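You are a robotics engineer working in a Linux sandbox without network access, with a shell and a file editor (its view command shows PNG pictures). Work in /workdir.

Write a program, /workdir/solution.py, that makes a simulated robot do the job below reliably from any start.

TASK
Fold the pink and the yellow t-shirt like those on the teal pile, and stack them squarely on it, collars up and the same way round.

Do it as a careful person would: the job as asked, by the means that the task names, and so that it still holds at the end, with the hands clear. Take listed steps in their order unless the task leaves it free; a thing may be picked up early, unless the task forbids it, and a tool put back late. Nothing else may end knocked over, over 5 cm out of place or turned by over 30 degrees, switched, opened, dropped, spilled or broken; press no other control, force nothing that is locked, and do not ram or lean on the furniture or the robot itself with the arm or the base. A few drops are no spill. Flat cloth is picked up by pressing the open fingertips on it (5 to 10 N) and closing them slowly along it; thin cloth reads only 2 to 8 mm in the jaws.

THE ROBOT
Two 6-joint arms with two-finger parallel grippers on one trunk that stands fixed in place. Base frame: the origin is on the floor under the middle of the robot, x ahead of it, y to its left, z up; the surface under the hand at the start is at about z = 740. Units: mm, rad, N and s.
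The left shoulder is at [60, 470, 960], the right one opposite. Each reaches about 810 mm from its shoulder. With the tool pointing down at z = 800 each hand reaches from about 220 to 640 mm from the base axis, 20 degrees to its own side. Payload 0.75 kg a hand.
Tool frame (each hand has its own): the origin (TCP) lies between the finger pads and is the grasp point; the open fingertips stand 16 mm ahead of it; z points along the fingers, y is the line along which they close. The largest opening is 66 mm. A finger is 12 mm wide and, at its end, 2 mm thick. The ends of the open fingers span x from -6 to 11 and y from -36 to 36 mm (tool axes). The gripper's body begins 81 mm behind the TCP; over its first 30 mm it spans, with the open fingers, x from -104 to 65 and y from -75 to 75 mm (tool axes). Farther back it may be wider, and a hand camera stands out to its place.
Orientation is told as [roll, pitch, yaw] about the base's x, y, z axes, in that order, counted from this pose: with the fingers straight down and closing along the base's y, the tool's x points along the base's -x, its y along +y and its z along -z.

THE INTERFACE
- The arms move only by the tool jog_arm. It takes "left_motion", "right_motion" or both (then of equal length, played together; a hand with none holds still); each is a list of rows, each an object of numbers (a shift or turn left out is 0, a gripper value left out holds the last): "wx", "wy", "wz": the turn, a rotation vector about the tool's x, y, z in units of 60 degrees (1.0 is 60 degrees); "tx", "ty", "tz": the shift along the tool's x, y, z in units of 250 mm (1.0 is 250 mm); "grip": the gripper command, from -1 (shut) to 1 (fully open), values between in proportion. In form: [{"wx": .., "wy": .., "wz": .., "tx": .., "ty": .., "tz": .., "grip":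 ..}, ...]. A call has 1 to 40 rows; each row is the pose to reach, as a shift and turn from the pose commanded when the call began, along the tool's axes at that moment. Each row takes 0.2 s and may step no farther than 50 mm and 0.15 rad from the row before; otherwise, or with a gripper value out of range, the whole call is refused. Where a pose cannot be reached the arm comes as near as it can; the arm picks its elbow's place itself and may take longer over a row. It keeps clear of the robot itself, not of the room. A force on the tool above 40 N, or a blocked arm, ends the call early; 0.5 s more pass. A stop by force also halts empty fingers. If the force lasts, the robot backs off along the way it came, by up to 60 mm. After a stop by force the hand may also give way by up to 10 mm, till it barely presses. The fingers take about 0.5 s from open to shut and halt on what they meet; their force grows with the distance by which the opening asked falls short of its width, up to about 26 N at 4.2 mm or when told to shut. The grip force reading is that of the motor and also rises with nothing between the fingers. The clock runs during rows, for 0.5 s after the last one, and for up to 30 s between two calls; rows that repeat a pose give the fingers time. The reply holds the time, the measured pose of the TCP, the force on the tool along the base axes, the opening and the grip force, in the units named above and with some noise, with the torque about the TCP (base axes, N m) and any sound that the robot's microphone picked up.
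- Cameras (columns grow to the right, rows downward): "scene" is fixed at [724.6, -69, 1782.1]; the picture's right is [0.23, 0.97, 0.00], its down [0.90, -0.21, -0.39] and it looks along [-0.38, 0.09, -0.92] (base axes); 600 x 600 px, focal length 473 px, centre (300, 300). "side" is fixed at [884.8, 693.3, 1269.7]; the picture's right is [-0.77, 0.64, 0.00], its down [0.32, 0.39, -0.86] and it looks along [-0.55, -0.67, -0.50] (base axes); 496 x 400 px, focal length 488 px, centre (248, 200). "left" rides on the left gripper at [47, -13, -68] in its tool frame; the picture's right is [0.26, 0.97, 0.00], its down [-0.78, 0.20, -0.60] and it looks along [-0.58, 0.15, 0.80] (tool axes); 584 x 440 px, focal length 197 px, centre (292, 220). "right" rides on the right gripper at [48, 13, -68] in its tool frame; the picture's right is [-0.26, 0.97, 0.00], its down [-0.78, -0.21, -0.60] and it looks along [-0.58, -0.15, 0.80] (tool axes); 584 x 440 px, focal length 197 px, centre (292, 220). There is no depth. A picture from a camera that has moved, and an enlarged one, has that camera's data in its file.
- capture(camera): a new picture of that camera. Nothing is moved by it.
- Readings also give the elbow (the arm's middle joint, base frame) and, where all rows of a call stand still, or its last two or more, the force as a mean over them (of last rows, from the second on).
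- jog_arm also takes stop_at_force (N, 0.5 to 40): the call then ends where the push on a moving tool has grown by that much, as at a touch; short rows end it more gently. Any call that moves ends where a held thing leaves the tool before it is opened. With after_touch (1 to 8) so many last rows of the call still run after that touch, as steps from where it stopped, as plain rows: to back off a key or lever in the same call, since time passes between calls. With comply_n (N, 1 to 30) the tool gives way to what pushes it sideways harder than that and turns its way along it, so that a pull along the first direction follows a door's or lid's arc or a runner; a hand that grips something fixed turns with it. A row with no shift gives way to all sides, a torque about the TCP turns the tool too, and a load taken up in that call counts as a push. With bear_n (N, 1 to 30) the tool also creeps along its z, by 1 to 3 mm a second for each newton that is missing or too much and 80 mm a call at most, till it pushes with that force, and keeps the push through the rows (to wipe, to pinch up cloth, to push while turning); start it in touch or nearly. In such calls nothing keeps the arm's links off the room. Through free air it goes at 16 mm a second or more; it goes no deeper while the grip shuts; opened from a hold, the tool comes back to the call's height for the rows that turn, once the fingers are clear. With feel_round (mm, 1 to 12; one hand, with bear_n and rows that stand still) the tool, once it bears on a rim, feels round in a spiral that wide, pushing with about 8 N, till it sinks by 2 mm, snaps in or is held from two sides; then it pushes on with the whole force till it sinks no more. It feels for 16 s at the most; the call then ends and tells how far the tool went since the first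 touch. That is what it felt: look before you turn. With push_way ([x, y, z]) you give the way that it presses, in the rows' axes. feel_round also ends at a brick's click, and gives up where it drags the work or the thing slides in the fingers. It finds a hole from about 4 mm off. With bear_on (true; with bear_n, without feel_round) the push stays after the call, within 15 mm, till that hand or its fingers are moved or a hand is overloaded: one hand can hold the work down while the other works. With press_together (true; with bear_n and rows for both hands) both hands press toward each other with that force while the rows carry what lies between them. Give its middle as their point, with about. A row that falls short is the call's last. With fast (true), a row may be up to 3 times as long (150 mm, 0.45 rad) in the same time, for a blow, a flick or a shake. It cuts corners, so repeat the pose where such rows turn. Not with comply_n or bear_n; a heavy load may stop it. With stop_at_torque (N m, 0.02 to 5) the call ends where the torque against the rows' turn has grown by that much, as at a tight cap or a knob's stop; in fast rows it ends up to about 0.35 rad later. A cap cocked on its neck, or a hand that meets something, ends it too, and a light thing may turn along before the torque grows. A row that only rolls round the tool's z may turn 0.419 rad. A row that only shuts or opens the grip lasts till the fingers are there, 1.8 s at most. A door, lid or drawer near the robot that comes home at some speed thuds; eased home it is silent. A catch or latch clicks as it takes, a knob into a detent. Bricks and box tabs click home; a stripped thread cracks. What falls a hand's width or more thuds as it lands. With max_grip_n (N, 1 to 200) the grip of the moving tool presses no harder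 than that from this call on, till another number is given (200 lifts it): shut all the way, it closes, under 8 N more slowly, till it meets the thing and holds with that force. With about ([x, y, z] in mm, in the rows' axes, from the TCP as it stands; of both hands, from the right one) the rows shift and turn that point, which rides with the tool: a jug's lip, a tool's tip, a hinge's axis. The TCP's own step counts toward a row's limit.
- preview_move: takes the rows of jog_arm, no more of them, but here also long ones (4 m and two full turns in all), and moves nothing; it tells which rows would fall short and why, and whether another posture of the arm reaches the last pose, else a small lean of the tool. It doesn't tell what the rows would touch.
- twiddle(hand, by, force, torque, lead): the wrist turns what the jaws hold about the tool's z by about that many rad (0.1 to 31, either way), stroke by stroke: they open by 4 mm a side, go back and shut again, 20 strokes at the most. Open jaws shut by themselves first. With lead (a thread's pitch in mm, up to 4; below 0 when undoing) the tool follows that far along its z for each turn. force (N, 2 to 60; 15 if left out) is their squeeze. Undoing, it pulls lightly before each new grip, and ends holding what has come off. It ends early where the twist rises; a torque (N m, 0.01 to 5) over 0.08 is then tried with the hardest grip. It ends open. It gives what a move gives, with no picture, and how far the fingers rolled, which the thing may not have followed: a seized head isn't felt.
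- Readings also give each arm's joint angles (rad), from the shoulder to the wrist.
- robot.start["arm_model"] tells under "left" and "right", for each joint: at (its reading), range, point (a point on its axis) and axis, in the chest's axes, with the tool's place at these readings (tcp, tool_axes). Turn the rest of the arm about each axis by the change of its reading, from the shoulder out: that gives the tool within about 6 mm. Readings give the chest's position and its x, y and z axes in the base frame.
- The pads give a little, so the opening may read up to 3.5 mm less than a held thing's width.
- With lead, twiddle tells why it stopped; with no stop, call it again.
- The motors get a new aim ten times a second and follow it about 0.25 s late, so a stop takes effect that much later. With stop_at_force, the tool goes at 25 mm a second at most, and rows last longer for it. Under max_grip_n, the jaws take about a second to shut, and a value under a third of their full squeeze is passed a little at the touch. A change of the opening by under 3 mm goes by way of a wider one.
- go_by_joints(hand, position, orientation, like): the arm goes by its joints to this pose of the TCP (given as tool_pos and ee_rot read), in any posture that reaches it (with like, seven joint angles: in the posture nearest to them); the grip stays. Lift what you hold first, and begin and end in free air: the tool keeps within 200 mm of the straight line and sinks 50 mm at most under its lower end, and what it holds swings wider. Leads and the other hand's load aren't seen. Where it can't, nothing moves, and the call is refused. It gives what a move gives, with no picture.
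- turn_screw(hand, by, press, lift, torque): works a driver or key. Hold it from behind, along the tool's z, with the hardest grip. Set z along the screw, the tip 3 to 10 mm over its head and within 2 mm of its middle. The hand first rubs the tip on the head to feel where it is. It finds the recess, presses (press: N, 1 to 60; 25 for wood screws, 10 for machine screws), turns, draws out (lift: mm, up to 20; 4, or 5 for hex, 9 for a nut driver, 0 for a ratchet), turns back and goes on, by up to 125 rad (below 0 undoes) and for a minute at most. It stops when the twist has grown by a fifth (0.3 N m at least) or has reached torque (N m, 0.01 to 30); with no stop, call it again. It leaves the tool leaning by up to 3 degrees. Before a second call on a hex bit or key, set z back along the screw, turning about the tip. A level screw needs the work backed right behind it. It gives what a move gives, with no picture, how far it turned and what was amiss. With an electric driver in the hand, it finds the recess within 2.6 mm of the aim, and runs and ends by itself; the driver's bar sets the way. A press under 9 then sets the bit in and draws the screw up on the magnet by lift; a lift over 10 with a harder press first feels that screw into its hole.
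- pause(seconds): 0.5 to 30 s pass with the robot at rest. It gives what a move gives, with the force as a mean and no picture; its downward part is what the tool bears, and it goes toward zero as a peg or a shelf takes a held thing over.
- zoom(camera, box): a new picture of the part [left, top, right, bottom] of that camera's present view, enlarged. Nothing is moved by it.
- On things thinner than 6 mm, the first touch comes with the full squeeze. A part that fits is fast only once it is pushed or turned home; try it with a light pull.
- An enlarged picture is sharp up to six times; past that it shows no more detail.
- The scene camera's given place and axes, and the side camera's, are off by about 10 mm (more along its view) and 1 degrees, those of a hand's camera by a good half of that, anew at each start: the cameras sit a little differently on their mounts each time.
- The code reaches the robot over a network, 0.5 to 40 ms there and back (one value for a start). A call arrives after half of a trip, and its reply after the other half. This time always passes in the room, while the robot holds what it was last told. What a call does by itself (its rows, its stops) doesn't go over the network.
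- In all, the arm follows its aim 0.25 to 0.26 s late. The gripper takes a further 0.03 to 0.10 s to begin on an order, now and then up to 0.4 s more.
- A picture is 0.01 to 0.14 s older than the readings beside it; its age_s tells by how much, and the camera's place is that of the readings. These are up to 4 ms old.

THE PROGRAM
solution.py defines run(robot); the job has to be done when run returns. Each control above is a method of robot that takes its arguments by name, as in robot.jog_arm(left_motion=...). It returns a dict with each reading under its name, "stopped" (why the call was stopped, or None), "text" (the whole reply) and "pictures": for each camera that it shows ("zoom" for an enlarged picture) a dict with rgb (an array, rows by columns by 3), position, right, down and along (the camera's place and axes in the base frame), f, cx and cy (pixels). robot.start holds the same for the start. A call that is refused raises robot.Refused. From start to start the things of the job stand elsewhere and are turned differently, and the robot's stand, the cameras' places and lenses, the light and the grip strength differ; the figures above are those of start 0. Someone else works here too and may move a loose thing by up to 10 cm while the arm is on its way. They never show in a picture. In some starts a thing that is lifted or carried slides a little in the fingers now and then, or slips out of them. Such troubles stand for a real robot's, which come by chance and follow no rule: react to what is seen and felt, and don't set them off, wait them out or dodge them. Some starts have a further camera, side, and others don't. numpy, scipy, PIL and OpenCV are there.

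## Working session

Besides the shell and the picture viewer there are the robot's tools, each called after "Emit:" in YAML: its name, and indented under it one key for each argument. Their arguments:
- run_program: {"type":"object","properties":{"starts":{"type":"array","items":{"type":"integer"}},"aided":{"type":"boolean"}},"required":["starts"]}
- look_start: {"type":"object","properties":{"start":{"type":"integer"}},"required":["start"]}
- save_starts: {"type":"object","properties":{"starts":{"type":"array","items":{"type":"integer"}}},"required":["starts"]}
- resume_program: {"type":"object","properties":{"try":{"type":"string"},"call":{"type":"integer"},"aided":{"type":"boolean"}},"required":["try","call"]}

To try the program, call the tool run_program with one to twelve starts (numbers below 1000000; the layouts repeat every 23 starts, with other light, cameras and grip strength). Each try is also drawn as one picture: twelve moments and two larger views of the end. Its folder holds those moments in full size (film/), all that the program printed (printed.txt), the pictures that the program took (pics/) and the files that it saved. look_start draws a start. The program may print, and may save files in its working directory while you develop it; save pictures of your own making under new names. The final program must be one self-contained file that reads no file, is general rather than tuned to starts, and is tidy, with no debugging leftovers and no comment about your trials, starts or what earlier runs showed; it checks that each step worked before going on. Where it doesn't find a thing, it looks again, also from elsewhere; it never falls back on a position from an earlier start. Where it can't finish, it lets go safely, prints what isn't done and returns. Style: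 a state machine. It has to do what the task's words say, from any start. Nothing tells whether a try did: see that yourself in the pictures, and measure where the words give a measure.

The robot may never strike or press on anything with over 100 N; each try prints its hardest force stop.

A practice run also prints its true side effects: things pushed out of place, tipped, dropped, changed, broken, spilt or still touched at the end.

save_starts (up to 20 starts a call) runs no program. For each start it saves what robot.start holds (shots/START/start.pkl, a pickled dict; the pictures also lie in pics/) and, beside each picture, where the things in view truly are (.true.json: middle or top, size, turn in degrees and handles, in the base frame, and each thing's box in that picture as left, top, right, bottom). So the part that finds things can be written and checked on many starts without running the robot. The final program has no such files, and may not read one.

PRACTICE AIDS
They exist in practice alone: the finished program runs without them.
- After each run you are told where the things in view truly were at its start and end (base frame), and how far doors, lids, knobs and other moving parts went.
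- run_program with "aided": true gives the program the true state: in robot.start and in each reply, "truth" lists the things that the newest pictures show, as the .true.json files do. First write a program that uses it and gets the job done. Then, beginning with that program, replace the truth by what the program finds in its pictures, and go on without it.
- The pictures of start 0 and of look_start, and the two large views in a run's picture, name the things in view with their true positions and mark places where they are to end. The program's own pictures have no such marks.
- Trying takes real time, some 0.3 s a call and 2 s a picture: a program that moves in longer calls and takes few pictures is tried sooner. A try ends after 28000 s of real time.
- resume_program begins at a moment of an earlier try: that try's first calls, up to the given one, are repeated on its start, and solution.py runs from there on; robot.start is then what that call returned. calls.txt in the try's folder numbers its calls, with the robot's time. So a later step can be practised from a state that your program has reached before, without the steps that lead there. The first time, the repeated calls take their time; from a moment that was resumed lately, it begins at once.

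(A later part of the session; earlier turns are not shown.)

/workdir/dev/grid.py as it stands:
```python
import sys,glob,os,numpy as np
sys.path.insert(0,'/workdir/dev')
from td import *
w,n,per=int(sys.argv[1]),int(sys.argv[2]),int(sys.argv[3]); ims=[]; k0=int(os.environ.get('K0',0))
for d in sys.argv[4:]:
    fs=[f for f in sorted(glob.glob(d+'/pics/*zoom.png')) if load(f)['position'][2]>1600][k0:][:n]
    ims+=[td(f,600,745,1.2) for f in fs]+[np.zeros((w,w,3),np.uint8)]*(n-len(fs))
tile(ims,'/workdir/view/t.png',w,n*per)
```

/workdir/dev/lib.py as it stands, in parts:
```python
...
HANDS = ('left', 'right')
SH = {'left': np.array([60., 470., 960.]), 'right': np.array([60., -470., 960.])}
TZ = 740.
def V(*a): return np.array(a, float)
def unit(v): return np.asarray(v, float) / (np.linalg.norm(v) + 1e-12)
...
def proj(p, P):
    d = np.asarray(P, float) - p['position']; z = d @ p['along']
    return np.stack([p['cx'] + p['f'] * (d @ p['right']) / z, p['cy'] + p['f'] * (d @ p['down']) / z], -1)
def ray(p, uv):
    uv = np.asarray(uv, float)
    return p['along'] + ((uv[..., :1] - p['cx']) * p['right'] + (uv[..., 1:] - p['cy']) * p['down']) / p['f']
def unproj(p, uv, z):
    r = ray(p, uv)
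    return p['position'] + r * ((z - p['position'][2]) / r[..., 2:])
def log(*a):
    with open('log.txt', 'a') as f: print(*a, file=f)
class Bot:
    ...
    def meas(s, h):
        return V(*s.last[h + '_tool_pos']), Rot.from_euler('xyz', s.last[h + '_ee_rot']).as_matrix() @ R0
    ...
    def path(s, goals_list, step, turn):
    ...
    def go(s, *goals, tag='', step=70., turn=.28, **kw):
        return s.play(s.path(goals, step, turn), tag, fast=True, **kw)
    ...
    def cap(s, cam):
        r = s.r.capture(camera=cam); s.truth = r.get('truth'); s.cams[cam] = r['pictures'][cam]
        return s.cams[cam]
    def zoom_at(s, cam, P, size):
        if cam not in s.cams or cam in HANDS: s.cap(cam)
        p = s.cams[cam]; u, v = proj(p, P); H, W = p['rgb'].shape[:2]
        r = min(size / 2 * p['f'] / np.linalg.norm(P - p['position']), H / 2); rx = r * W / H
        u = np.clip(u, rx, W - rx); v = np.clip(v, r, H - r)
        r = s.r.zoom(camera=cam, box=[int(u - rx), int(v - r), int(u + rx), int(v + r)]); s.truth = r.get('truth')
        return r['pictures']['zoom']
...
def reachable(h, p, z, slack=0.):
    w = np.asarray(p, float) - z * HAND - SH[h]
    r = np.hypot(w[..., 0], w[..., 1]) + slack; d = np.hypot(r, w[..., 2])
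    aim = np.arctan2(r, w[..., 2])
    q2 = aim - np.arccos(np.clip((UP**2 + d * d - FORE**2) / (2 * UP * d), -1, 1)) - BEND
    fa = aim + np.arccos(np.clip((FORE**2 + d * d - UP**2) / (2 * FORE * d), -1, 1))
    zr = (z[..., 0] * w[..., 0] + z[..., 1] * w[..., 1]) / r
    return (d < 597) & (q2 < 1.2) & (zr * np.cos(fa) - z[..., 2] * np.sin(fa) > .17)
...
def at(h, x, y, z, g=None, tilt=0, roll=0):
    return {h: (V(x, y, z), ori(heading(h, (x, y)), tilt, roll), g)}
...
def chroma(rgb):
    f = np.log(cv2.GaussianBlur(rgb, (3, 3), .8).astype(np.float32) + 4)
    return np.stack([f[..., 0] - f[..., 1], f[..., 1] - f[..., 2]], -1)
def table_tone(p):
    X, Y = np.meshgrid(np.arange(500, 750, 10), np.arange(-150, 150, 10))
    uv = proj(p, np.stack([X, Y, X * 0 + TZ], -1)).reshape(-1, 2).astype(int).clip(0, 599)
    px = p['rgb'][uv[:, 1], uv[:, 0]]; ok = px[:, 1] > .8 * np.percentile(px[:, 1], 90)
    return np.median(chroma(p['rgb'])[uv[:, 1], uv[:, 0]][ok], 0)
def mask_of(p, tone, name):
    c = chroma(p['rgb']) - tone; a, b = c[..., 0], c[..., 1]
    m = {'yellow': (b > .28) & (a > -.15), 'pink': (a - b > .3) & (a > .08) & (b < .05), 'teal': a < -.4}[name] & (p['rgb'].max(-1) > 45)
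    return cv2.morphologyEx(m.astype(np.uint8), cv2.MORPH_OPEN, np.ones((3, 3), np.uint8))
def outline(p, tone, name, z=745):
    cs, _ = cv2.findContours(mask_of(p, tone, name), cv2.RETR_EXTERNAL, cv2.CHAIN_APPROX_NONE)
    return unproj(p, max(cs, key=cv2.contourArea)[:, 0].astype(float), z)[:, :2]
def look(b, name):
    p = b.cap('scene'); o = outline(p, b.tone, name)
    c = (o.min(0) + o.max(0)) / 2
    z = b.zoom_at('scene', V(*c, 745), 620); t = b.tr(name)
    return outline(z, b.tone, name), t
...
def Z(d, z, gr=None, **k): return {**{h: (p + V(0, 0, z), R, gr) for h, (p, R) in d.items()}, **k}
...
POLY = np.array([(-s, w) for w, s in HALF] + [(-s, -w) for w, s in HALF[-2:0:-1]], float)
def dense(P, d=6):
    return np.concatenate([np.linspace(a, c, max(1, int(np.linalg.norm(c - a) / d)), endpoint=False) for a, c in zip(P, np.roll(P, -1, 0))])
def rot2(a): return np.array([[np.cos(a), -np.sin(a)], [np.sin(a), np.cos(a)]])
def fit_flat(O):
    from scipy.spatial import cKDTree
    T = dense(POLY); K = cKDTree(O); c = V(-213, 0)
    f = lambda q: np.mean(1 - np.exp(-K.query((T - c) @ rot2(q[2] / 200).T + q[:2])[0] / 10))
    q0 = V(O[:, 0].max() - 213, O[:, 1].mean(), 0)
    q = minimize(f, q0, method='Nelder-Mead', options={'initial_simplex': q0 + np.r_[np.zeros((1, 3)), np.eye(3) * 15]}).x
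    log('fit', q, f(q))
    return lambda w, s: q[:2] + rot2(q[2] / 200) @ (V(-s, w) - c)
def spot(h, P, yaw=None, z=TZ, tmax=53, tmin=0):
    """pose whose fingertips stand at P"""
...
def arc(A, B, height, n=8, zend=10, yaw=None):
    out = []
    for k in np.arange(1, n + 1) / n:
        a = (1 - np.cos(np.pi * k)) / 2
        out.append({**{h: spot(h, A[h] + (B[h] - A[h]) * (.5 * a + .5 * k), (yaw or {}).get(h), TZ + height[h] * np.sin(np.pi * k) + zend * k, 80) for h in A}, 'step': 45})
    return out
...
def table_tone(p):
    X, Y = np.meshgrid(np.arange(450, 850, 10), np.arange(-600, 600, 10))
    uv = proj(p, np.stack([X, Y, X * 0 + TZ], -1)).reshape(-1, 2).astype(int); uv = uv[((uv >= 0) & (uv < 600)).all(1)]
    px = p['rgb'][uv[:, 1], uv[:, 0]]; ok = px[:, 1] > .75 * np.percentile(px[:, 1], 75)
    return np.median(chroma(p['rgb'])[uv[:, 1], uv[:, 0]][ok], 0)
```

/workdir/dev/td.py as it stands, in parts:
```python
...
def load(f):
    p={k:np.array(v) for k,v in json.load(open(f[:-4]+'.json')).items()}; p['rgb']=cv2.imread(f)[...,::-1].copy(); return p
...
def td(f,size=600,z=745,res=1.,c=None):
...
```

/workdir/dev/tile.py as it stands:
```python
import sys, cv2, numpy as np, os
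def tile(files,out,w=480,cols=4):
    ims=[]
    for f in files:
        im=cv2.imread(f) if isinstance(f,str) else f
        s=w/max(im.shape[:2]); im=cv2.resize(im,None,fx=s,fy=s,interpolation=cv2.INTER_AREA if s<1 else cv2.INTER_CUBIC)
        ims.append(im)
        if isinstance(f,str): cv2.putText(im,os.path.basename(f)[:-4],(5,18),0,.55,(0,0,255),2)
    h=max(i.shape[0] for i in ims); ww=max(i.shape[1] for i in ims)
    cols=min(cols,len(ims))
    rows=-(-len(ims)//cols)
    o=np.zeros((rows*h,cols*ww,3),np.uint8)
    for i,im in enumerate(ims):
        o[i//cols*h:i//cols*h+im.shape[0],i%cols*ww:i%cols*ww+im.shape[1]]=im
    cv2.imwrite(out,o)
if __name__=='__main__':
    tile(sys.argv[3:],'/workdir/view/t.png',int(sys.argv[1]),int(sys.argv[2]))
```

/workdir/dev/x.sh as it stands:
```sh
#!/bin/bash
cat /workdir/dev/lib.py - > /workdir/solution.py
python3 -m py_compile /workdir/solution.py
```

```bash
cd /workdir; K0=6 python3 dev/grid.py 450 1 3 $(ls -d runs/* | tail -3)
```

```text
(no output)
```

View /workdir/view/t.png

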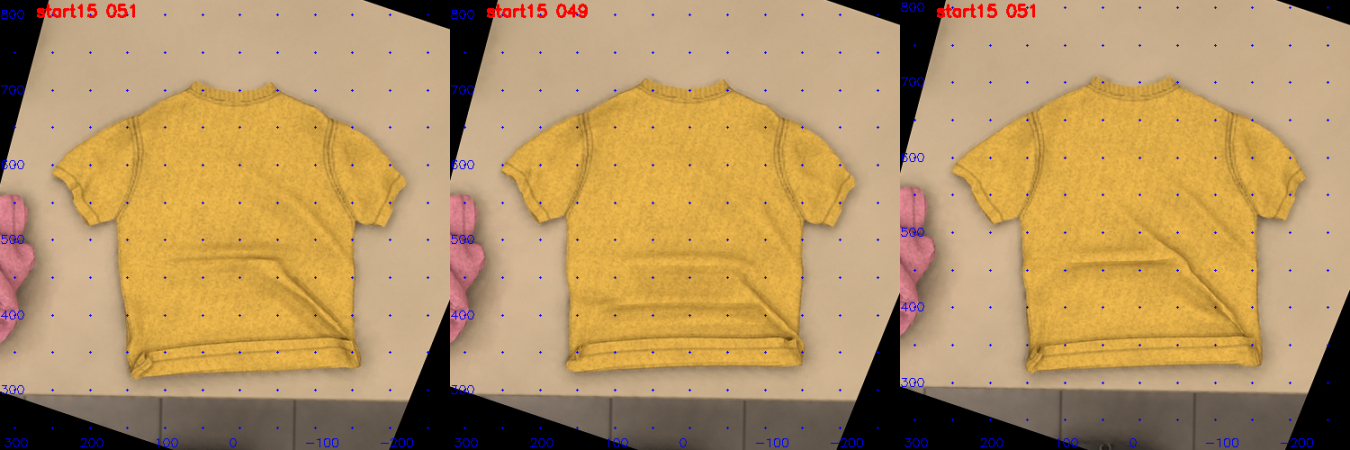

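```bash
cd /workdir
cat > dev/reg.py <<'E'
import sys; sys.path.insert(0,'/workdir/dev')
from lib import *
from td import load
from scipy.optimize import least_squares
from scipy.spatial import cKDTree
def wrist_edge(p,name):
    rgb=p['rgb']; c=chroma(rgb); g=rgb[...,1]
    br=(g>.7*np.percentile(g,90))&(np.abs(c[...,0]-.1)<.16)&(np.abs(c[...,1]-.25)<.2)
    tone=np.median(c[br],0)
    m=mask_of(p,tone,name); tab=((np.linalg.norm(c-tone,axis=-1)<.2)&(g>.45*np.median(g[br]))).astype(np.uint8)
    other=cv2.erode((1-(m|tab)).astype(np.uint8),np.ones((3,3),np.uint8)); other=cv2.dilate(other,np.ones((9,9),np.uint8))
    other[:3]=other[-3:]=1; other[:,:3]=other[:,-3:]=1
    cs,_=cv2.findContours(m,cv2.RETR_EXTERNAL,cv2.CHAIN_APPROX_NONE)
    uv=np.concatenate([k[:,0] for k in cs if len(k)>40]); return uv[other[uv[:,1],uv[:,0]]==0].astype(float)
def moved(p,q,pivot):
    R=Rot.from_rotvec(np.radians(q[:3])).as_matrix()
    return {**p,'position':pivot+R@(p['position']-pivot)+q[3:],**{k:R@p[k] for k in ('right','down','along')}}
def register(p,uv,O,pivot):
    K=cKDTree(O); P=unproj(p,uv,743); r=np.linalg.norm(P-p['position'],axis=1); hgt=p['position'][2]-743
    ok=(ray(p,uv)[:,2]<0)&(r<3*hgt); uv=uv[ok][::2]; w=(hgt/r[ok][::2])**1.5/3
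    def f(q): return np.r_[K.query(unproj(moved(p,q,pivot),uv,743)[:,:2])[0]*w,q/V(4,4,4,15,15,3)]
    return least_squares(f,np.zeros(6)+.01,loss='soft_l1',diff_step=None,x_scale=1,jac='3-point'),uv
if __name__=='__main__':
    import glob
    from tile import tile
    d='runs/014_start15/pics/'; sc=load(sorted(glob.glob(d+'*scene.png'))[0]); tone=table_tone(sc); ims=[]
    for z,f in (('028','030_left'),('028','031_right'),('040','042_right'),('040','043_left')):
        O=outline(load(d+z+'_zoom.png'),tone,'yellow',743); O=dense(O[::4],.3); p=load(d+f+'.png'); uv=wrist_edge(p,'yellow')
        r,uv=register(p,uv,O,p['position']+p['along']*95); print(f,r.x,r.cost,len(uv))
        im=p['rgb'][...,::-1].copy()
        for q,col in ((r.x*0,(255,0,0)),(r.x,(0,0,255))):
            for u in proj(moved(p,q,p['position']+p['along']*95),np.c_[O,O[:,0]*0+743][::8]): cv2.circle(im,tuple(u.clip(-1e4,1e4).astype(int).tolist()),1,col,-1)
        ims.append(im)
    tile(ims,'view/t.png',584,2)
E
python3 dev/reg.py
```

```text
030_left [-8.7  4.  -1.1 -3.  11.4  8.8] 22.454236849380354 212
031_right [-13.1  -1.3  -3.   17.6  -1.5  -1.5] 7.955591759517479 135
042_right [-0.8  0.9 -2.5  4.5 -2.2 -5.1] 3.0404932842779764 179
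043_left [ 8.1 -3.1 -1.3 -8.5 21.2 -2.6] 5.5753496088482715 121
```

View /workdir/view/t.png

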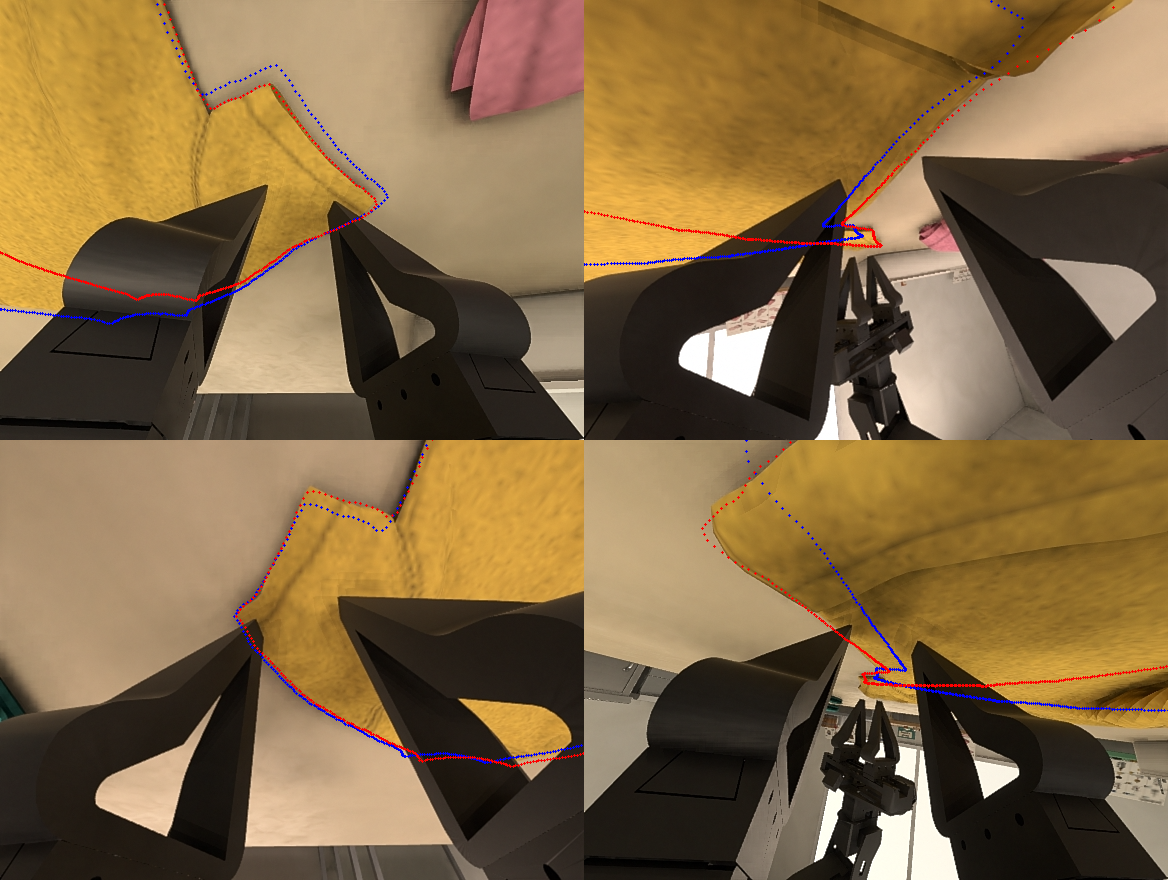

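```bash
cd /workdir && cat > dev/vp.py <<'E'
import sys; sys.path.insert(0,'/workdir/dev')
from lib import *
from td import load
from scipy.optimize import least_squares
import glob
def tilt_error(p):
    L=cv2.createLineSegmentDetector().detect(cv2.cvtColor(p['rgb'],cv2.COLOR_RGB2GRAY))[0].reshape(-1,2,2).astype(float)+.5
    n=np.linalg.norm(L[:,0]-L[:,1],axis=1); L=L[n>18]; n=n[n>18]
    N=np.cross(ray(p,L[:,0]),ray(p,L[:,1])); N/=np.linalg.norm(N,axis=1)[:,None]; w=np.minimum(n,120)
    g=np.radians(np.arange(-10,10.1,1.)); G=np.stack(np.meshgrid(g,g,g),-1).reshape(-1,3)
    sc=lambda G,s:(np.exp(-(np.abs(np.einsum('gij,nj->gni',Rot.from_rotvec(G).as_matrix(),N)).min(-1)/s)**2)*w).sum(-1)
    q=G[sc(G,.015).argmax()]; G=q+G/8; s=sc(G,.008)
    return np.degrees(G[s.argmax()]),s.max()/w.sum(),s.max()
if __name__=='__main__':
  for f in sys.argv[1:]:
    p=load(f); q,s,t=tilt_error(p); sg=1 if 'left' in f else -1
    C=np.array([[.26*sg,.97,0],[-.78,.2*sg,-.6],[-.58,.15*sg,.8]]); R=np.stack([p['right'],p['down'],p['along']],1)@C
    print(f[-32:],'base',q,'tool',R.T@q,'z',(R[:,2]*100).astype(int),p['position'].astype(int),round(s,2),int(t))
E
python3 dev/vp.py shots/15/pics/000_left.png runs/014_start15/pics/0[1-9]*left.png shots/15/pics/000_right.png runs/014_start15/pics/0[1-9]*right.png shots/{0,1,2,3,4,5,6,7,8}/pics/000_{left,right}.png
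```

```text
shots/15/pics/000_left.png base [-0.4  3.   0.5] tool [ 0.4  3.  -0.5] z [ -1   1 -99] [ 262  159 1162] 0.44 3701
ns/014_start15/pics/030_left.png base [-3.2  0.2 -7. ] tool [ 3.  -1.2  7. ] z [  0   0 -99] [530 208 848] 0.16 781
ns/014_start15/pics/034_left.png base [-1.5 -5.2 -4.1] tool [-1.  -5.3  4.2] z [  0  -1 -99] [532 208 824] 0.19 761
ns/014_start15/pics/043_left.png base [9.  1.6 8.9] tool [-10.7   6.3  -3. ] z [ 50 -32 -79] [300 -95 803] 0.13 713
ns/014_start15/pics/047_left.png base [1.4 2.5 3. ] tool [-1.7  2.8 -2.5] z [ 52 -34 -77] [302 -99 787] 0.2 708
shots/15/pics/000_right.png base [ 0.8  3.9 -1. ] tool [-0.8  3.9  0.9] z [ -1  -1 -99] [ 300  -45 1033] 0.52 3274
s/014_start15/pics/031_right.png base [-0.2  2.4 -2.8] tool [0.7 2.  3. ] z [ 48  41 -77] [306 101 802] 0.14 592
s/014_start15/pics/035_right.png base [-0.5 -8.1 -5. ] tool [ 7.7 -5.8  0.1] z [ 48  42 -76] [307 104 785] 0.13 533
s/014_start15/pics/042_right.png base [ 0.4  7.4 -4.7] tool [-3.9  6.3  4.8] z [  0   1 -99] [ 527 -197  849] 0.16 573
s/014_start15/pics/046_right.png base [ 9.6 -6.6  0.2] tool [ -5.3 -10.4  -0.3] z [  0   1 -99] [ 528 -196  826] 0.16 572
shots/0/pics/000_left.png base [-4.   5.6  1.5] tool [ 4.1  5.7 -1.4] z [ -2   0 -99] [ 325  280 1085] 0.5 3960
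shots/0/pics/000_right.png base [-3.5 -2.9  1.2] tool [ 3.6 -2.9 -1.1] z [ -1  -1 -99] [ 302  -26 1034] 0.5 3836
shots/1/pics/000_left.png base [-0.2 -1.8 -3.4] tool [ 0.2 -1.8  3.4] z [ -2   0 -99] [ 372  343 1063] 0.35 2192
shots/1/pics/000_right.png base [-0.1  1.2 -1.1] tool [0.1 1.3 1.1] z [ -1  -1 -99] [ 303   -1 1067] 0.41 3146
shots/2/pics/000_left.png base [ 3.1 -4.2 -5.1] tool [-3.3 -4.3  5. ] z [ -2   0 -99] [ 261  331 1100] 0.43 3599
shots/2/pics/000_right.png base [0.  1.5 7.5] tool [ 0.1  1.3 -7.5] z [ -1  -2 -99] [ 239   30 1032] 0.52 3982
shots/3/pics/000_left.png base [-0.1 -1.   0.2] tool [ 0.1 -1.  -0.3] z [ -1   1 -99] [ 314  200 1107] 0.55 5718
shots/3/pics/000_right.png base [ 2.8  1.4 -1.6] tool [-2.8  1.4  1.5] z [ -1  -1 -99] [ 302  -28 1033] 0.6 6127
shots/4/pics/000_left.png base [ 0.5  1.1 -2.2] tool [-0.5  1.1  2.3] z [ -1   1 -99] [ 294  227 1137] 0.5 4396
shots/4/pics/000_right.png base [ 1.1  3.6 -2.2] tool [-1.2  3.7  2.2] z [ -1  -1 -99] [ 298  -54 1076] 0.64 5914
shots/5/pics/000_left.png base [ 1.  -3.4  2.5] tool [-1.  -3.4 -2.5] z [ -2   0 -99] [ 386  391 1133] 0.39 2656
shots/5/pics/000_right.png base [-0.5  2.8  1. ] tool [ 0.5  2.7 -1. ] z [ -1  -1 -99] [ 303  -16 1033] 0.45 2811
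shots/6/pics/000_left.png base [-0.2  3.   3.9] tool [ 0.3  3.  -3.8] z [ -1   1 -99] [ 313  196 1096] 0.42 2714
shots/6/pics/000_right.png base [4.  0.9 0.1] tool [-4.   0.9 -0.2] z [ -1  -1 -99] [ 301  -30 1033] 0.33 1725
shots/7/pics/000_left.png base [ 0.2  0.6 -2. ] tool [-0.3  0.6  2. ] z [ -2   0 -99] [ 351  339 1150] 0.45 3696
shots/7/pics/000_right.png base [ 1.4 -1.5 -0.2] tool [-1.4 -1.5  0.3] z [ -1  -1 -99] [ 294  -74 1034] 0.52 3894
shots/8/pics/000_left.png base [-3.9 -4.6  5.4] tool [ 4.  -4.6 -5.3] z [ -2   0 -99] [ 323  429 1058] 0.29 1944
shots/8/pics/000_right.png base [-1.6 -3.1 -2.9] tool [ 1.6 -3.1  3. ] z [ -1  -1 -99] [ 240  -13 1061] 0.29 1674
```

```bash
cd /workdir
cat >> dev/lib.py <<'E'
def take(b, pts, opening=.1, press=11., z=TZ, snap=False, **kw):
    g = {h: spot(h, *a, z=z, **kw) for h, a in pts.items()}
    b.go(Z(g, 80, opening, step=110, turn=.4), Z(g, 16, n=2), Z(g, -press, n=2), Z(g, -press - 1, -1), tag='take')
    if snap:
        for h in g: b.cap(h)
    return g
def fold1(b, h, A, B, height, yaw=None, park=True, zend=10, **kw):
    take(b, {h: (A, yaw)}, **kw)
    b.go(*arc({h: A}, {h: B}, {h: height}, yaw={h: yaw}, zend=zend), tag='fold')
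    drop(b, [h], park=park)
def drop(b, hands, opening=-.3, park=False):
    g = {h: b.cmd[h] for h in hands}
    b.go(Z(g, 0, opening), Z(g, 40, step=25), Z(g, 110), *([{**{h: at(h, 330, SH[h][1], 1000)[h] for h in hands}, 'step': 120, 'turn': .4}] if park else []), tag='drop')
E
dev/x.sh <<'E'
@guard
def run(robot):
    b=Bot(robot); b.tone=table_tone(b.cap('scene')); name='yellow'
    O,t=look(b,name); S=fit_flat(O)
    fold1(b,'left',S(197,145),S(184-197,145),85,90); look(b,name)
    fold1(b,'left',S(142,335),S(184-142,335),55,90); look(b,name)
    fold1(b,'right',S(-142,335),S(142-184,335),55,0); look(b,name)
    fold1(b,'right',S(-197,140),S(197-184,140),100,0); look(b,name)
E
```

```text
(no output)
```

Emit:
resume_program:
  try: "012_start15"
  call: 17

```text
start 15: the program ran to its end; ended at 85 s after 23 calls; force stops 0; side effects: none; picture: runs/018_start15/film.png
truly, at the start (base frame, mm): pink t-shirt middle [441.0, 371.0, 766.0], its own corners (two of the hem, then the upper outer ends) [[460.0, 367.0, 741.0], [418.0, 419.0, 741.0], [392.0, 452.0, 745.0], [516.0, 306.0, 741.0]], the middle of its top edge [426.0, 485.0, 741.0], 24% lying open; yellow t-shirt middle [434.0, -359.0, 766.0], its own corners (two of the hem, then the upper outer ends) [[421.0, -346.0, 741.0], [427.0, -413.0, 741.0], [432.0, -454.0, 745.0], [406.0, -264.0, 741.0]], the middle of its top edge [386.0, -463.0, 741.0], 24% lying open
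truly, at the end (base frame, mm): pink t-shirt middle [441.0, 371.0, 766.0], its own corners (two of the hem, then the upper outer ends) [[460.0, 367.0, 741.0], [418.0, 419.0, 741.0], [392.0, 452.0, 745.0], [516.0, 306.0, 741.0]], the middle of its top edge [426.0, 485.0, 741.0], 24% lying open; yellow t-shirt middle [499.0, 14.0, 750.0], its own corners (two of the hem, then the upper outer ends) [[367.0, -62.0, 752.0], [381.0, 139.0, 755.0], [593.0, 15.0, 756.0], [591.0, 5.0, 775.0]], the middle of its top edge [693.0, -5.0, 742.0], 44% lying open; folded teal t-shirt middle [695.0, -445.0, 771.0], turned -89.0 degrees; folded teal t-shirt middle [705.0, -441.0, 750.0], turned -91.0 degrees
```

```bash
cd /workdir; d=$(ls -d runs/* | tail -1); grep -E "take|Trace|Error|reach" $d/log.txt | cut -c1-160; python3 dev/grid.py 400 5 1 $d
```

```text
[7|50.5] take(12) l:[570.2 201.9 757.6] e[ 4.4 -2.2 13.6] a0.9 F[-12.3   7.1  13.1] w2.6 q[0.005, 1.225, 0.487]  
[26|58.5] take(9) l:[377.9 145.8 759.2] e[ 2.6 -5.3 15.2] a1.3 F[-7.8  7.7 19.9] w0.2 q[0.007, 0.803, 0.789]  
[39|67.2] take(12) r:[ 373.2 -124.3  757.8] e[ 3.   6.6 13.8] a1.6 F[-4.2 -4.6 13.9] w3.2 q[0.007, 0.827, -0.74]  
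[57|74.8] take(9) r:[ 567.8 -184.6  756.9] e[ 3.2  3.4 12.9] a1.3 F[-8.9 -5.1 11.3] w1.3 q[0.01, 1.251, -1.058]  
```

View /workdir/view/t.png

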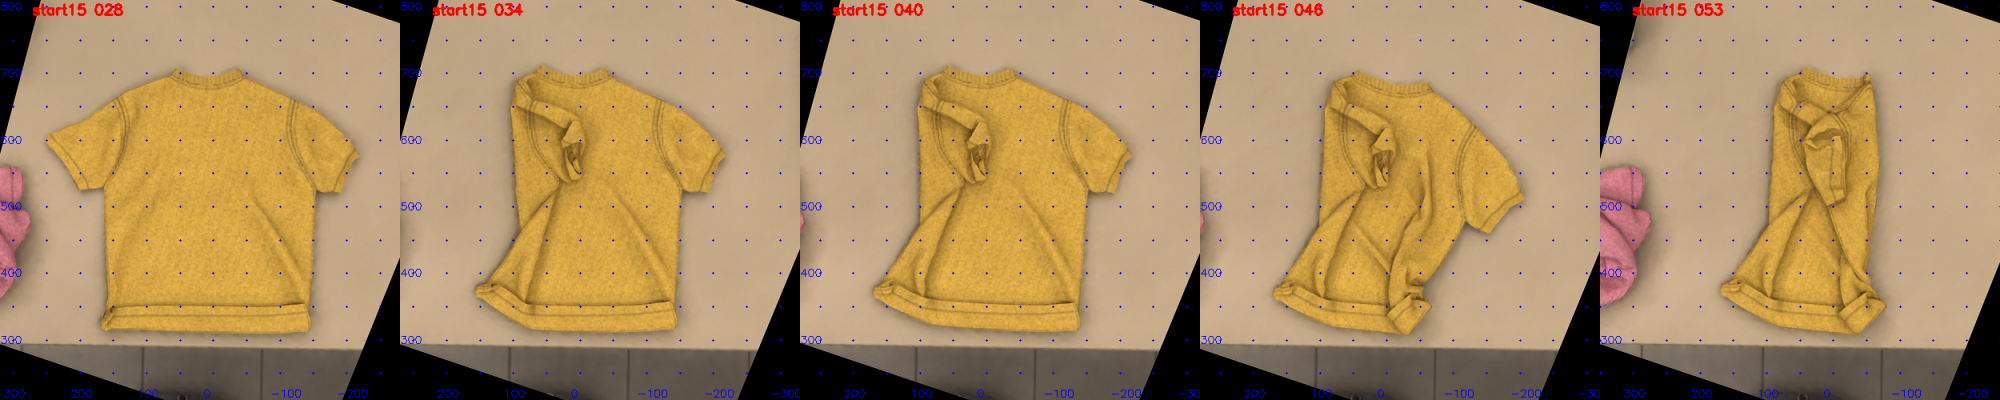

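```bash
cd /workdir
dev/x.sh <<'E'
def two(l,r,g=None,**k): return {**at('left',*l,g),**at('right',*r,g),**k}
@guard
def run(robot):
    b=Bot(robot); b.tone=table_tone(b.cap('scene')); name='yellow'
    take(b,{'left':(V(330,-128),),'right':(V(580,-200),)})
    d=290
    for i in range(5):
        u=V(0,-.97,.24)
        c=V(520,20,1130)
        b.go(two(c-u*d/2,c+u*d/2),{'n':2},tag='stretch')
        m=np.linalg.norm(b.meas('left')[0]-b.meas('right')[0])
        if d-m>20: break
        d=m+50
    log('span',m)
    b.zoom_at('side',V(520,20,950),750)
    a=460; yl=170; yr=yl-m*.96
    b.go(two((a+215,yl,TZ+430),(a+265,yr,TZ+510)),{'n':3},two((a+185,yl,TZ+385),(a+225,yr,TZ+465)),two((a+135,yl,TZ+300),(a+135,yr,TZ+380),step=55),two((a-110,yl,TZ+55),(a-110,yr,TZ+135),step=55),two((a-148,yl,TZ+24),(a-228,yr,TZ+45),step=45),tag='lay')
    look(b,name)
E
```

```text
(no output)
```

Emit:
resume_program:
  try: "012_start15"
  call: 17

```text
start 15: the program ran to its end; ended at 57 s after 9 calls; force stops 0; side effects: yellow shirt is still touched; picture: runs/019_start15/film.png
truly, at the start (base frame, mm): pink t-shirt middle [441.0, 371.0, 766.0], its own corners (two of the hem, then the upper outer ends) [[460.0, 367.0, 741.0], [418.0, 419.0, 741.0], [392.0, 452.0, 745.0], [516.0, 306.0, 741.0]], the middle of its top edge [426.0, 485.0, 741.0], 24% lying open; yellow t-shirt middle [434.0, -359.0, 766.0], its own corners (two of the hem, then the upper outer ends) [[421.0, -346.0, 741.0], [427.0, -413.0, 741.0], [432.0, -454.0, 745.0], [406.0, -264.0, 741.0]], the middle of its top edge [386.0, -463.0, 741.0], 24% lying open
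truly, at the end (base frame, mm): pink t-shirt middle [441.0, 371.0, 766.0], its own corners (two of the hem, then the upper outer ends) [[460.0, 367.0, 741.0], [418.0, 419.0, 741.0], [392.0, 452.0, 745.0], [516.0, 306.0, 741.0]], the middle of its top edge [426.0, 485.0, 741.0], 24% lying open; yellow t-shirt middle [686.0, -2.0, 1018.0], its own corners (two of the hem, then the upper outer ends) [[681.0, 163.0, 1163.0], [642.0, 193.0, 873.0], [696.0, -76.0, 773.0], [720.0, -107.0, 1217.0]], the middle of its top edge [740.0, -158.0, 1005.0], 15% lying open
```

```bash
cd /workdir && cat > dev/s.sh <<'E'
#!/bin/bash
cd /workdir; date; d=$(ls -d runs/* | tail -1); grep -E "${G:-take|span}|Trace|Error|reach|stop" $d/log.txt | sed 's/ q\[[^]]*\]//g' | cut -c1-260; tail -${T:-3} $d/calls.txt | tr '\n' ';'; python3 dev/td.py ${1:-450} ${2:-4} $(ls $d/pics/*.png | grep -v scene)
E
chmod +x dev/s.sh; dev/s.sh 550
```

```text
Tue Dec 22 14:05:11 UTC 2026
[8|50.9] take(14) l:[ 336.3 -139.6  763.1] e[ 4.6 -7.8 16.1] a1.9 F[  5.5 -10.7   9.5] w4.9 r:[ 583.8 -192.   757. ] e[ 2.   7.1 13. ] a1.2 F[-4.  -1.5 10.8] w3.5  
span 295.8292243846101
[38|56.7] lay(35) l:[ 655.6  164.1 1158.9] e[343.6  -5.9 394.9] a59.2 F[-15.2   4.7  -5.8] w4.0 r:[ 698.1 -108.3 1228.9] e[466.1   5.7 443.9] a92.1 F[-17.3  -7.5  -7.4] w3.5  ['right hand out of reach, approached as far as the arm can: row 5 (row 5: the arm is
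24 56.7 s jog_arm;25 56.8 s capture;26 56.8 s zoom;
```

View /workdir/view/t.png

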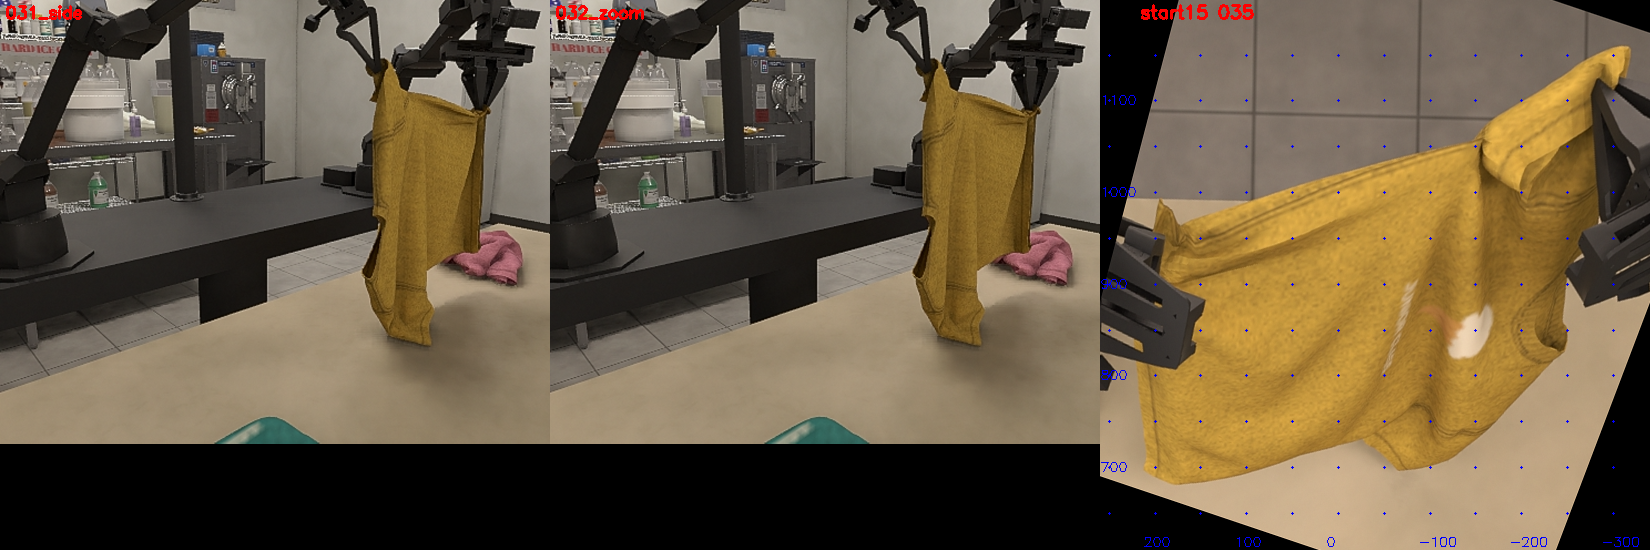

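```bash
cd /workdir && cat >> dev/lib.py <<'E'
_T = np.radians(np.arange(0, 125, 2.)); _ZS = np.stack([np.sin(_T), _T * 0, -np.cos(_T)], -1)
_H = np.arange(740, 1420, 20.)
_RM = [max(r for r in range(500, 800, 2) if reachable('left', V(60 + r, 470, z), _ZS[_T < np.radians(np.interp(z, [760, 830, 900], [52, 90, 125]))], 5).any()) for z in _H]
def clamp(h, p):
    p = V(*p); d = (p - SH[h])[:2]; r = np.linalg.norm(d)
    p[:2] = SH[h][:2] + d * min(1, np.interp(p[2], _H, _RM) / r); return p
def clampx(h, p):
    p = V(*p); p[0] = min(p[0], 60 + np.sqrt(np.interp(p[2], _H, _RM)**2 - (p[1] - SH[h][1])**2)); return p
def two(l,r,g=None,**k): return {**at('left',*clampx('left',l),g),**at('right',*clampx('right',r),g),**k}
E
python3 -c "
import sys;sys.path.insert(0,'dev');import lib;print(dict(zip(lib._H.tolist(),lib._RM)))"
dev/x.sh <<'E'
@guard
def run(robot):
    b=Bot(robot); b.tone=table_tone(b.cap('scene')); name='yellow'
    a=460; yl=170; m=296; yr=yl-m
    b.go(two((a+275,yl,TZ+500),(a+275,yr,TZ+500)),{'n':3},two((a+215,yl,TZ+450),(a+225,yr,TZ+450)),two((a+115,yl,TZ+300),(a+65,yr,TZ+300),step=55),two((a-110,yl,TZ+55),(a-185,yr+5,TZ+65),step=55),two((a-148,yl,TZ+24),(a-228,yr+10,TZ+45),step=45),tag='lay')
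    look(b,name)
    A={'left':V(a-145,yl),'right':V(a-222,yr+10)}; B={'left':V(a-39,yl),'right':V(a+38,yr+10)}
    b.go(*arc(A,B,{'left':45,'right':105}),tag='fold')
    drop(b,HANDS,park=True); look(b,name)
E
```

```text
{740.0: 712, 760.0: 722, 780.0: 736, 800.0: 746, 820.0: 754, 840.0: 762, 860.0: 770, 880.0: 776, 900.0: 778, 920.0: 778, 940.0: 780, 960.0: 780, 980.0: 782, 1000.0: 782, 1020.0: 778, 1040.0: 776, 1060.0: 776, 1080.0: 770, 1100.0: 768, 1120.0: 764, 1140.0: 758, 1160.0: 754, 1180.0: 748, 1200.0: 744, 1220.0: 738, 1240.0: 728, 1260.0: 720, 1280.0: 712, 1300.0: 704, 1320.0: 692, 1340.0: 682, 1360.0: 670, 1380.0: 658, 1400.0: 646}
```

Emit:
resume_program:
  try: "019_start15"
  call: 23

```text
start 15: the program ran to its end; ended at 66 s after 8 calls; force stops 0; side effects: none; picture: runs/020_start15/film.png
truly, at the start (base frame, mm): pink t-shirt middle [441.0, 371.0, 766.0], its own corners (two of the hem, then the upper outer ends) [[460.0, 367.0, 741.0], [418.0, 419.0, 741.0], [392.0, 452.0, 745.0], [516.0, 306.0, 741.0]], the middle of its top edge [426.0, 485.0, 741.0], 24% lying open; yellow t-shirt middle [434.0, -359.0, 766.0], its own corners (two of the hem, then the upper outer ends) [[421.0, -346.0, 741.0], [427.0, -413.0, 741.0], [432.0, -454.0, 745.0], [406.0, -264.0, 741.0]], the middle of its top edge [386.0, -463.0, 741.0], 24% lying open
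truly, at the end (base frame, mm): pink t-shirt middle [441.0, 371.0, 766.0], its own corners (two of the hem, then the upper outer ends) [[460.0, 367.0, 741.0], [418.0, 419.0, 741.0], [392.0, 452.0, 745.0], [516.0, 306.0, 741.0]], the middle of its top edge [426.0, 485.0, 741.0], 24% lying open; yellow t-shirt middle [457.0, 19.0, 748.0], its own corners (two of the hem, then the upper outer ends) [[443.0, 176.0, 753.0], [506.0, 252.0, 752.0], [665.0, -17.0, 749.0], [491.0, -106.0, 760.0]], the middle of its top edge [453.0, -163.0, 742.0], 61% lying open; folded teal t-shirt middle [695.0, -445.0, 771.0], turned -89.0 degrees; folded teal t-shirt middle [705.0, -441.0, 750.0], turned -91.0 degrees
```

```bash
cd /workdir && dev/s.sh 550
```

```text
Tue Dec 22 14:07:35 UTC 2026
29 65.5 s jog_arm;30 65.5 s capture;31 65.6 s zoom;
```

View /workdir/view/t.png

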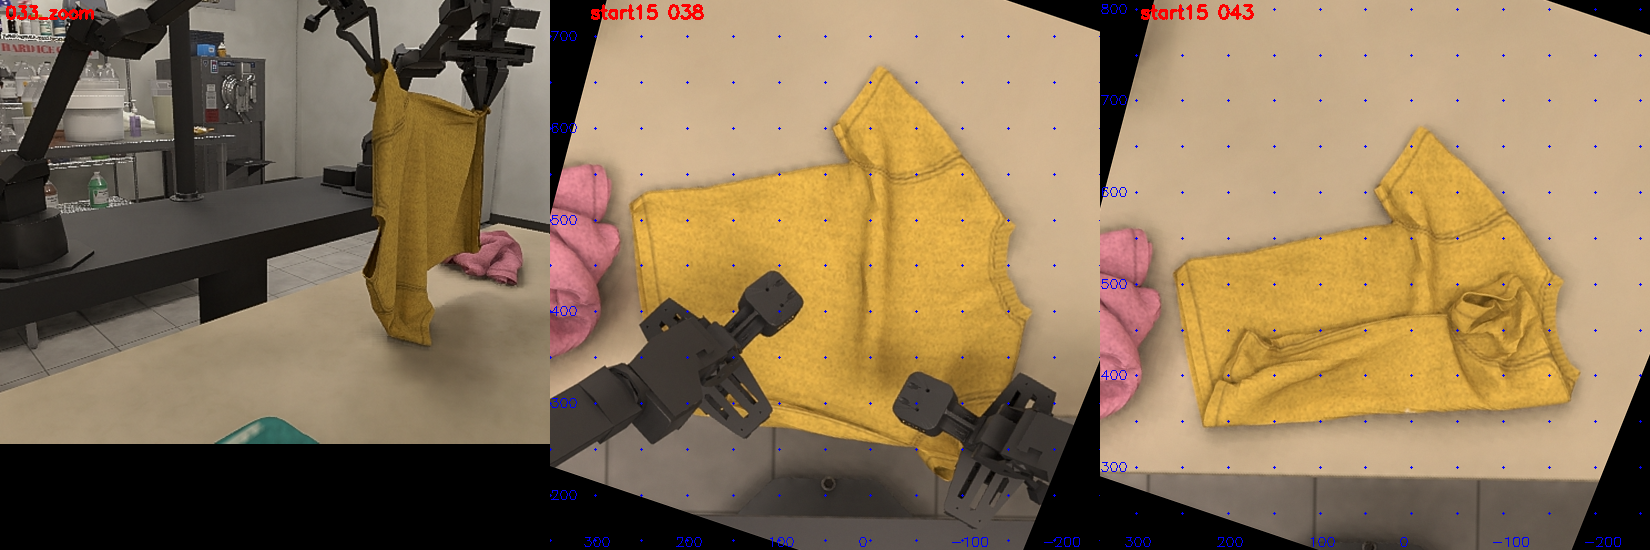

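```bash
cd /workdir && cat >> dev/lib.py <<'E'
from scipy.optimize import least_squares
from scipy import ndimage as ndi
def _sdf():
    m = np.zeros((1200, 1200), np.uint8); cv2.fillPoly(m, [(POLY[:, ::-1] + V(600, 813)).round().astype(np.int32)], 1)
    return (ndi.distance_transform_edt(1 - m) - ndi.distance_transform_edt(m)).astype(np.float32)
SDF = _sdf()
def edges_of(p, tone, name, z=744):
    m = mask_of(p, tone, name); c = chroma(p['rgb']) - tone; g = p['rgb'][..., 1]
    near = np.linalg.norm(c, axis=-1) < .07
    tab = ((np.linalg.norm(c, axis=-1) < .2) & (g > .5 * np.median(g[near]))).astype(np.uint8)
    other = cv2.dilate(cv2.erode(1 - (m | tab), np.ones((4, 4), np.uint8)), np.ones((11, 11), np.uint8))
    cs, _ = cv2.findContours(m, cv2.RETR_EXTERNAL, cv2.CHAIN_APPROX_NONE)
    uv = np.concatenate([k[:, 0] for k in cs if len(k) > 60]); uv = uv[other[uv[:, 1], uv[:, 0]] == 0]
    return unproj(p, uv.astype(float), z)[:, :2]
def fit_any(E):
    Q = E[::max(1, len(E) // 100)]; c = Q.mean(0); g = np.arange(-160, 161, 10.); T = np.stack(np.meshgrid(g, g), -1).reshape(-1, 1, 2); cand = []
    for a in np.radians(np.arange(0, 360, 5)):
        ij = ((Q - c) @ rot2(a) + T + 600.5).astype(int).clip(0, 1199); d = SDF[ij[..., 0], ij[..., 1]]
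        k = (np.minimum(np.abs(d), 14) + np.clip(d - 14, 0, 30)).mean(1); cand.append((k.min(), a, T[k.argmin(), 0]))
    best = None
    for _, a, t in sorted(cand, key=lambda x: x[0])[:4]:
        f = lambda q: ndi.map_coordinates(SDF, ((E[::3] - c) @ rot2(q[2]) + q[:2] + 600).T, order=1, output=float)
        r = least_squares(f, [*t, a], loss='cauchy', f_scale=4, x_scale=[1, 1, .005])
        if best is None or r.cost < best.cost: best = r
    q = best.x; S = lambda w, s: c + rot2(q[2]) @ (V(213 - s, w) - q[:2])
    log('fit', S(0, 213), np.degrees(q[2]).round(1), (np.abs(best.fun) < 7).mean().round(2))
    return S
def look2(b, name):
    p = b.cap('scene'); o = outline(p, b.tone, name)
    z = b.zoom_at('scene', V(*(o.min(0) + o.max(0)) / 2, 745), 660)
    return fit_any(edges_of(z, b.tone, name))
def tip(b, h):
    p, R = b.meas(h); return p + R @ V(3, 0, 10)
def mirror(P, S, w):
    n = unit(S(1, 0) - S(0, 0)); return P - 2 * n * ((P - S(w, 0)) @ n)
E
dev/x.sh <<'E'
@guard
def run(robot):
    b=Bot(robot); b.tone=table_tone(b.cap('scene')); name='yellow'
    a=480; yl=120; m=296; yr=yl-m
    b.go(two((a+275,yl,TZ+490),(a+275,yr,TZ+490)),{'n':3},two((a+180,yl,TZ+440),(a+190,yr,TZ+440)),two((a+80,yl,TZ+300),(a+70,yr,TZ+300),step=55),two((a-150,yl,TZ+65),(a-160,yr,TZ+65),step=55),two((a-195,yl,TZ+30),(a-205,yr,TZ+30),step=45),tag='lay')
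    S=look2(b,name); sg=np.sign((S(1,0)-S(0,0))[0])
    A={h:tip(b,h)[:2] for h in HANDS}; B={h:mirror(A[h],S,-sg*92) for h in HANDS}
    b.go(*arc(A,B,{h:.42*np.linalg.norm(A[h]-B[h]) for h in HANDS}),tag='fold')
    drop(b,HANDS,park=True); S=look2(b,name)
    A={'left':S(sg*140,412),'right':S(sg*205,115)}; B={h:mirror(A[h],S,sg*92) for h in HANDS}
    take(b,{h:(A[h],) for h in HANDS})
    b.go(*arc(A,B,{h:.42*np.linalg.norm(A[h]-B[h]) for h in HANDS},zend=16),tag='fold')
    drop(b,HANDS,park=True); look(b,name)
E
```

```text
(no output)
```

Emit:
resume_program:
  try: "019_start15"
  call: 23

```text
start 15: the program ran to its end; ended at 74 s after 13 calls; force stops 0; side effects: none; picture: runs/021_start15/film.png
truly, at the start (base frame, mm): pink t-shirt middle [441.0, 371.0, 766.0], its own corners (two of the hem, then the upper outer ends) [[460.0, 367.0, 741.0], [418.0, 419.0, 741.0], [392.0, 452.0, 745.0], [516.0, 306.0, 741.0]], the middle of its top edge [426.0, 485.0, 741.0], 24% lying open; yellow t-shirt middle [434.0, -359.0, 766.0], its own corners (two of the hem, then the upper outer ends) [[421.0, -346.0, 741.0], [427.0, -413.0, 741.0], [432.0, -454.0, 745.0], [406.0, -264.0, 741.0]], the middle of its top edge [386.0, -463.0, 741.0], 24% lying open
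truly, at the end (base frame, mm): pink t-shirt middle [441.0, 371.0, 766.0], its own corners (two of the hem, then the upper outer ends) [[460.0, 367.0, 741.0], [418.0, 419.0, 741.0], [392.0, 452.0, 745.0], [516.0, 306.0, 741.0]], the middle of its top edge [426.0, 485.0, 741.0], 24% lying open; yellow t-shirt middle [400.0, -17.0, 750.0], its own corners (two of the hem, then the upper outer ends) [[295.0, 135.0, 765.0], [366.0, 198.0, 762.0], [444.0, -100.0, 776.0], [429.0, -116.0, 755.0]], the middle of its top edge [472.0, -191.0, 751.0], 47% lying open; folded teal t-shirt middle [695.0, -445.0, 771.0], turned -89.0 degrees; folded teal t-shirt middle [705.0, -441.0, 750.0], turned -91.0 degrees
```

```bash
cd /workdir && G="take|fit" dev/s.sh 450
```

```text
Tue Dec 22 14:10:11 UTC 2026
fit [416.6  -7.3] 285.9 0.71
fit [415.5  -7.4] 285.7 0.61
[60|69.1] take(10) l:[500.9 214.  757.3] e[ 2.5 -7.  13.3] a1.1 F[-10.9   4.6  14.5] w2.2 r:[642.  -44.7 764.5] e[ 5.3  3.7 17.3] a1.4 F[-13.6 -10.2  11.2] w2.9  
34 74.2 s jog_arm;35 74.2 s capture;36 74.3 s zoom;
```

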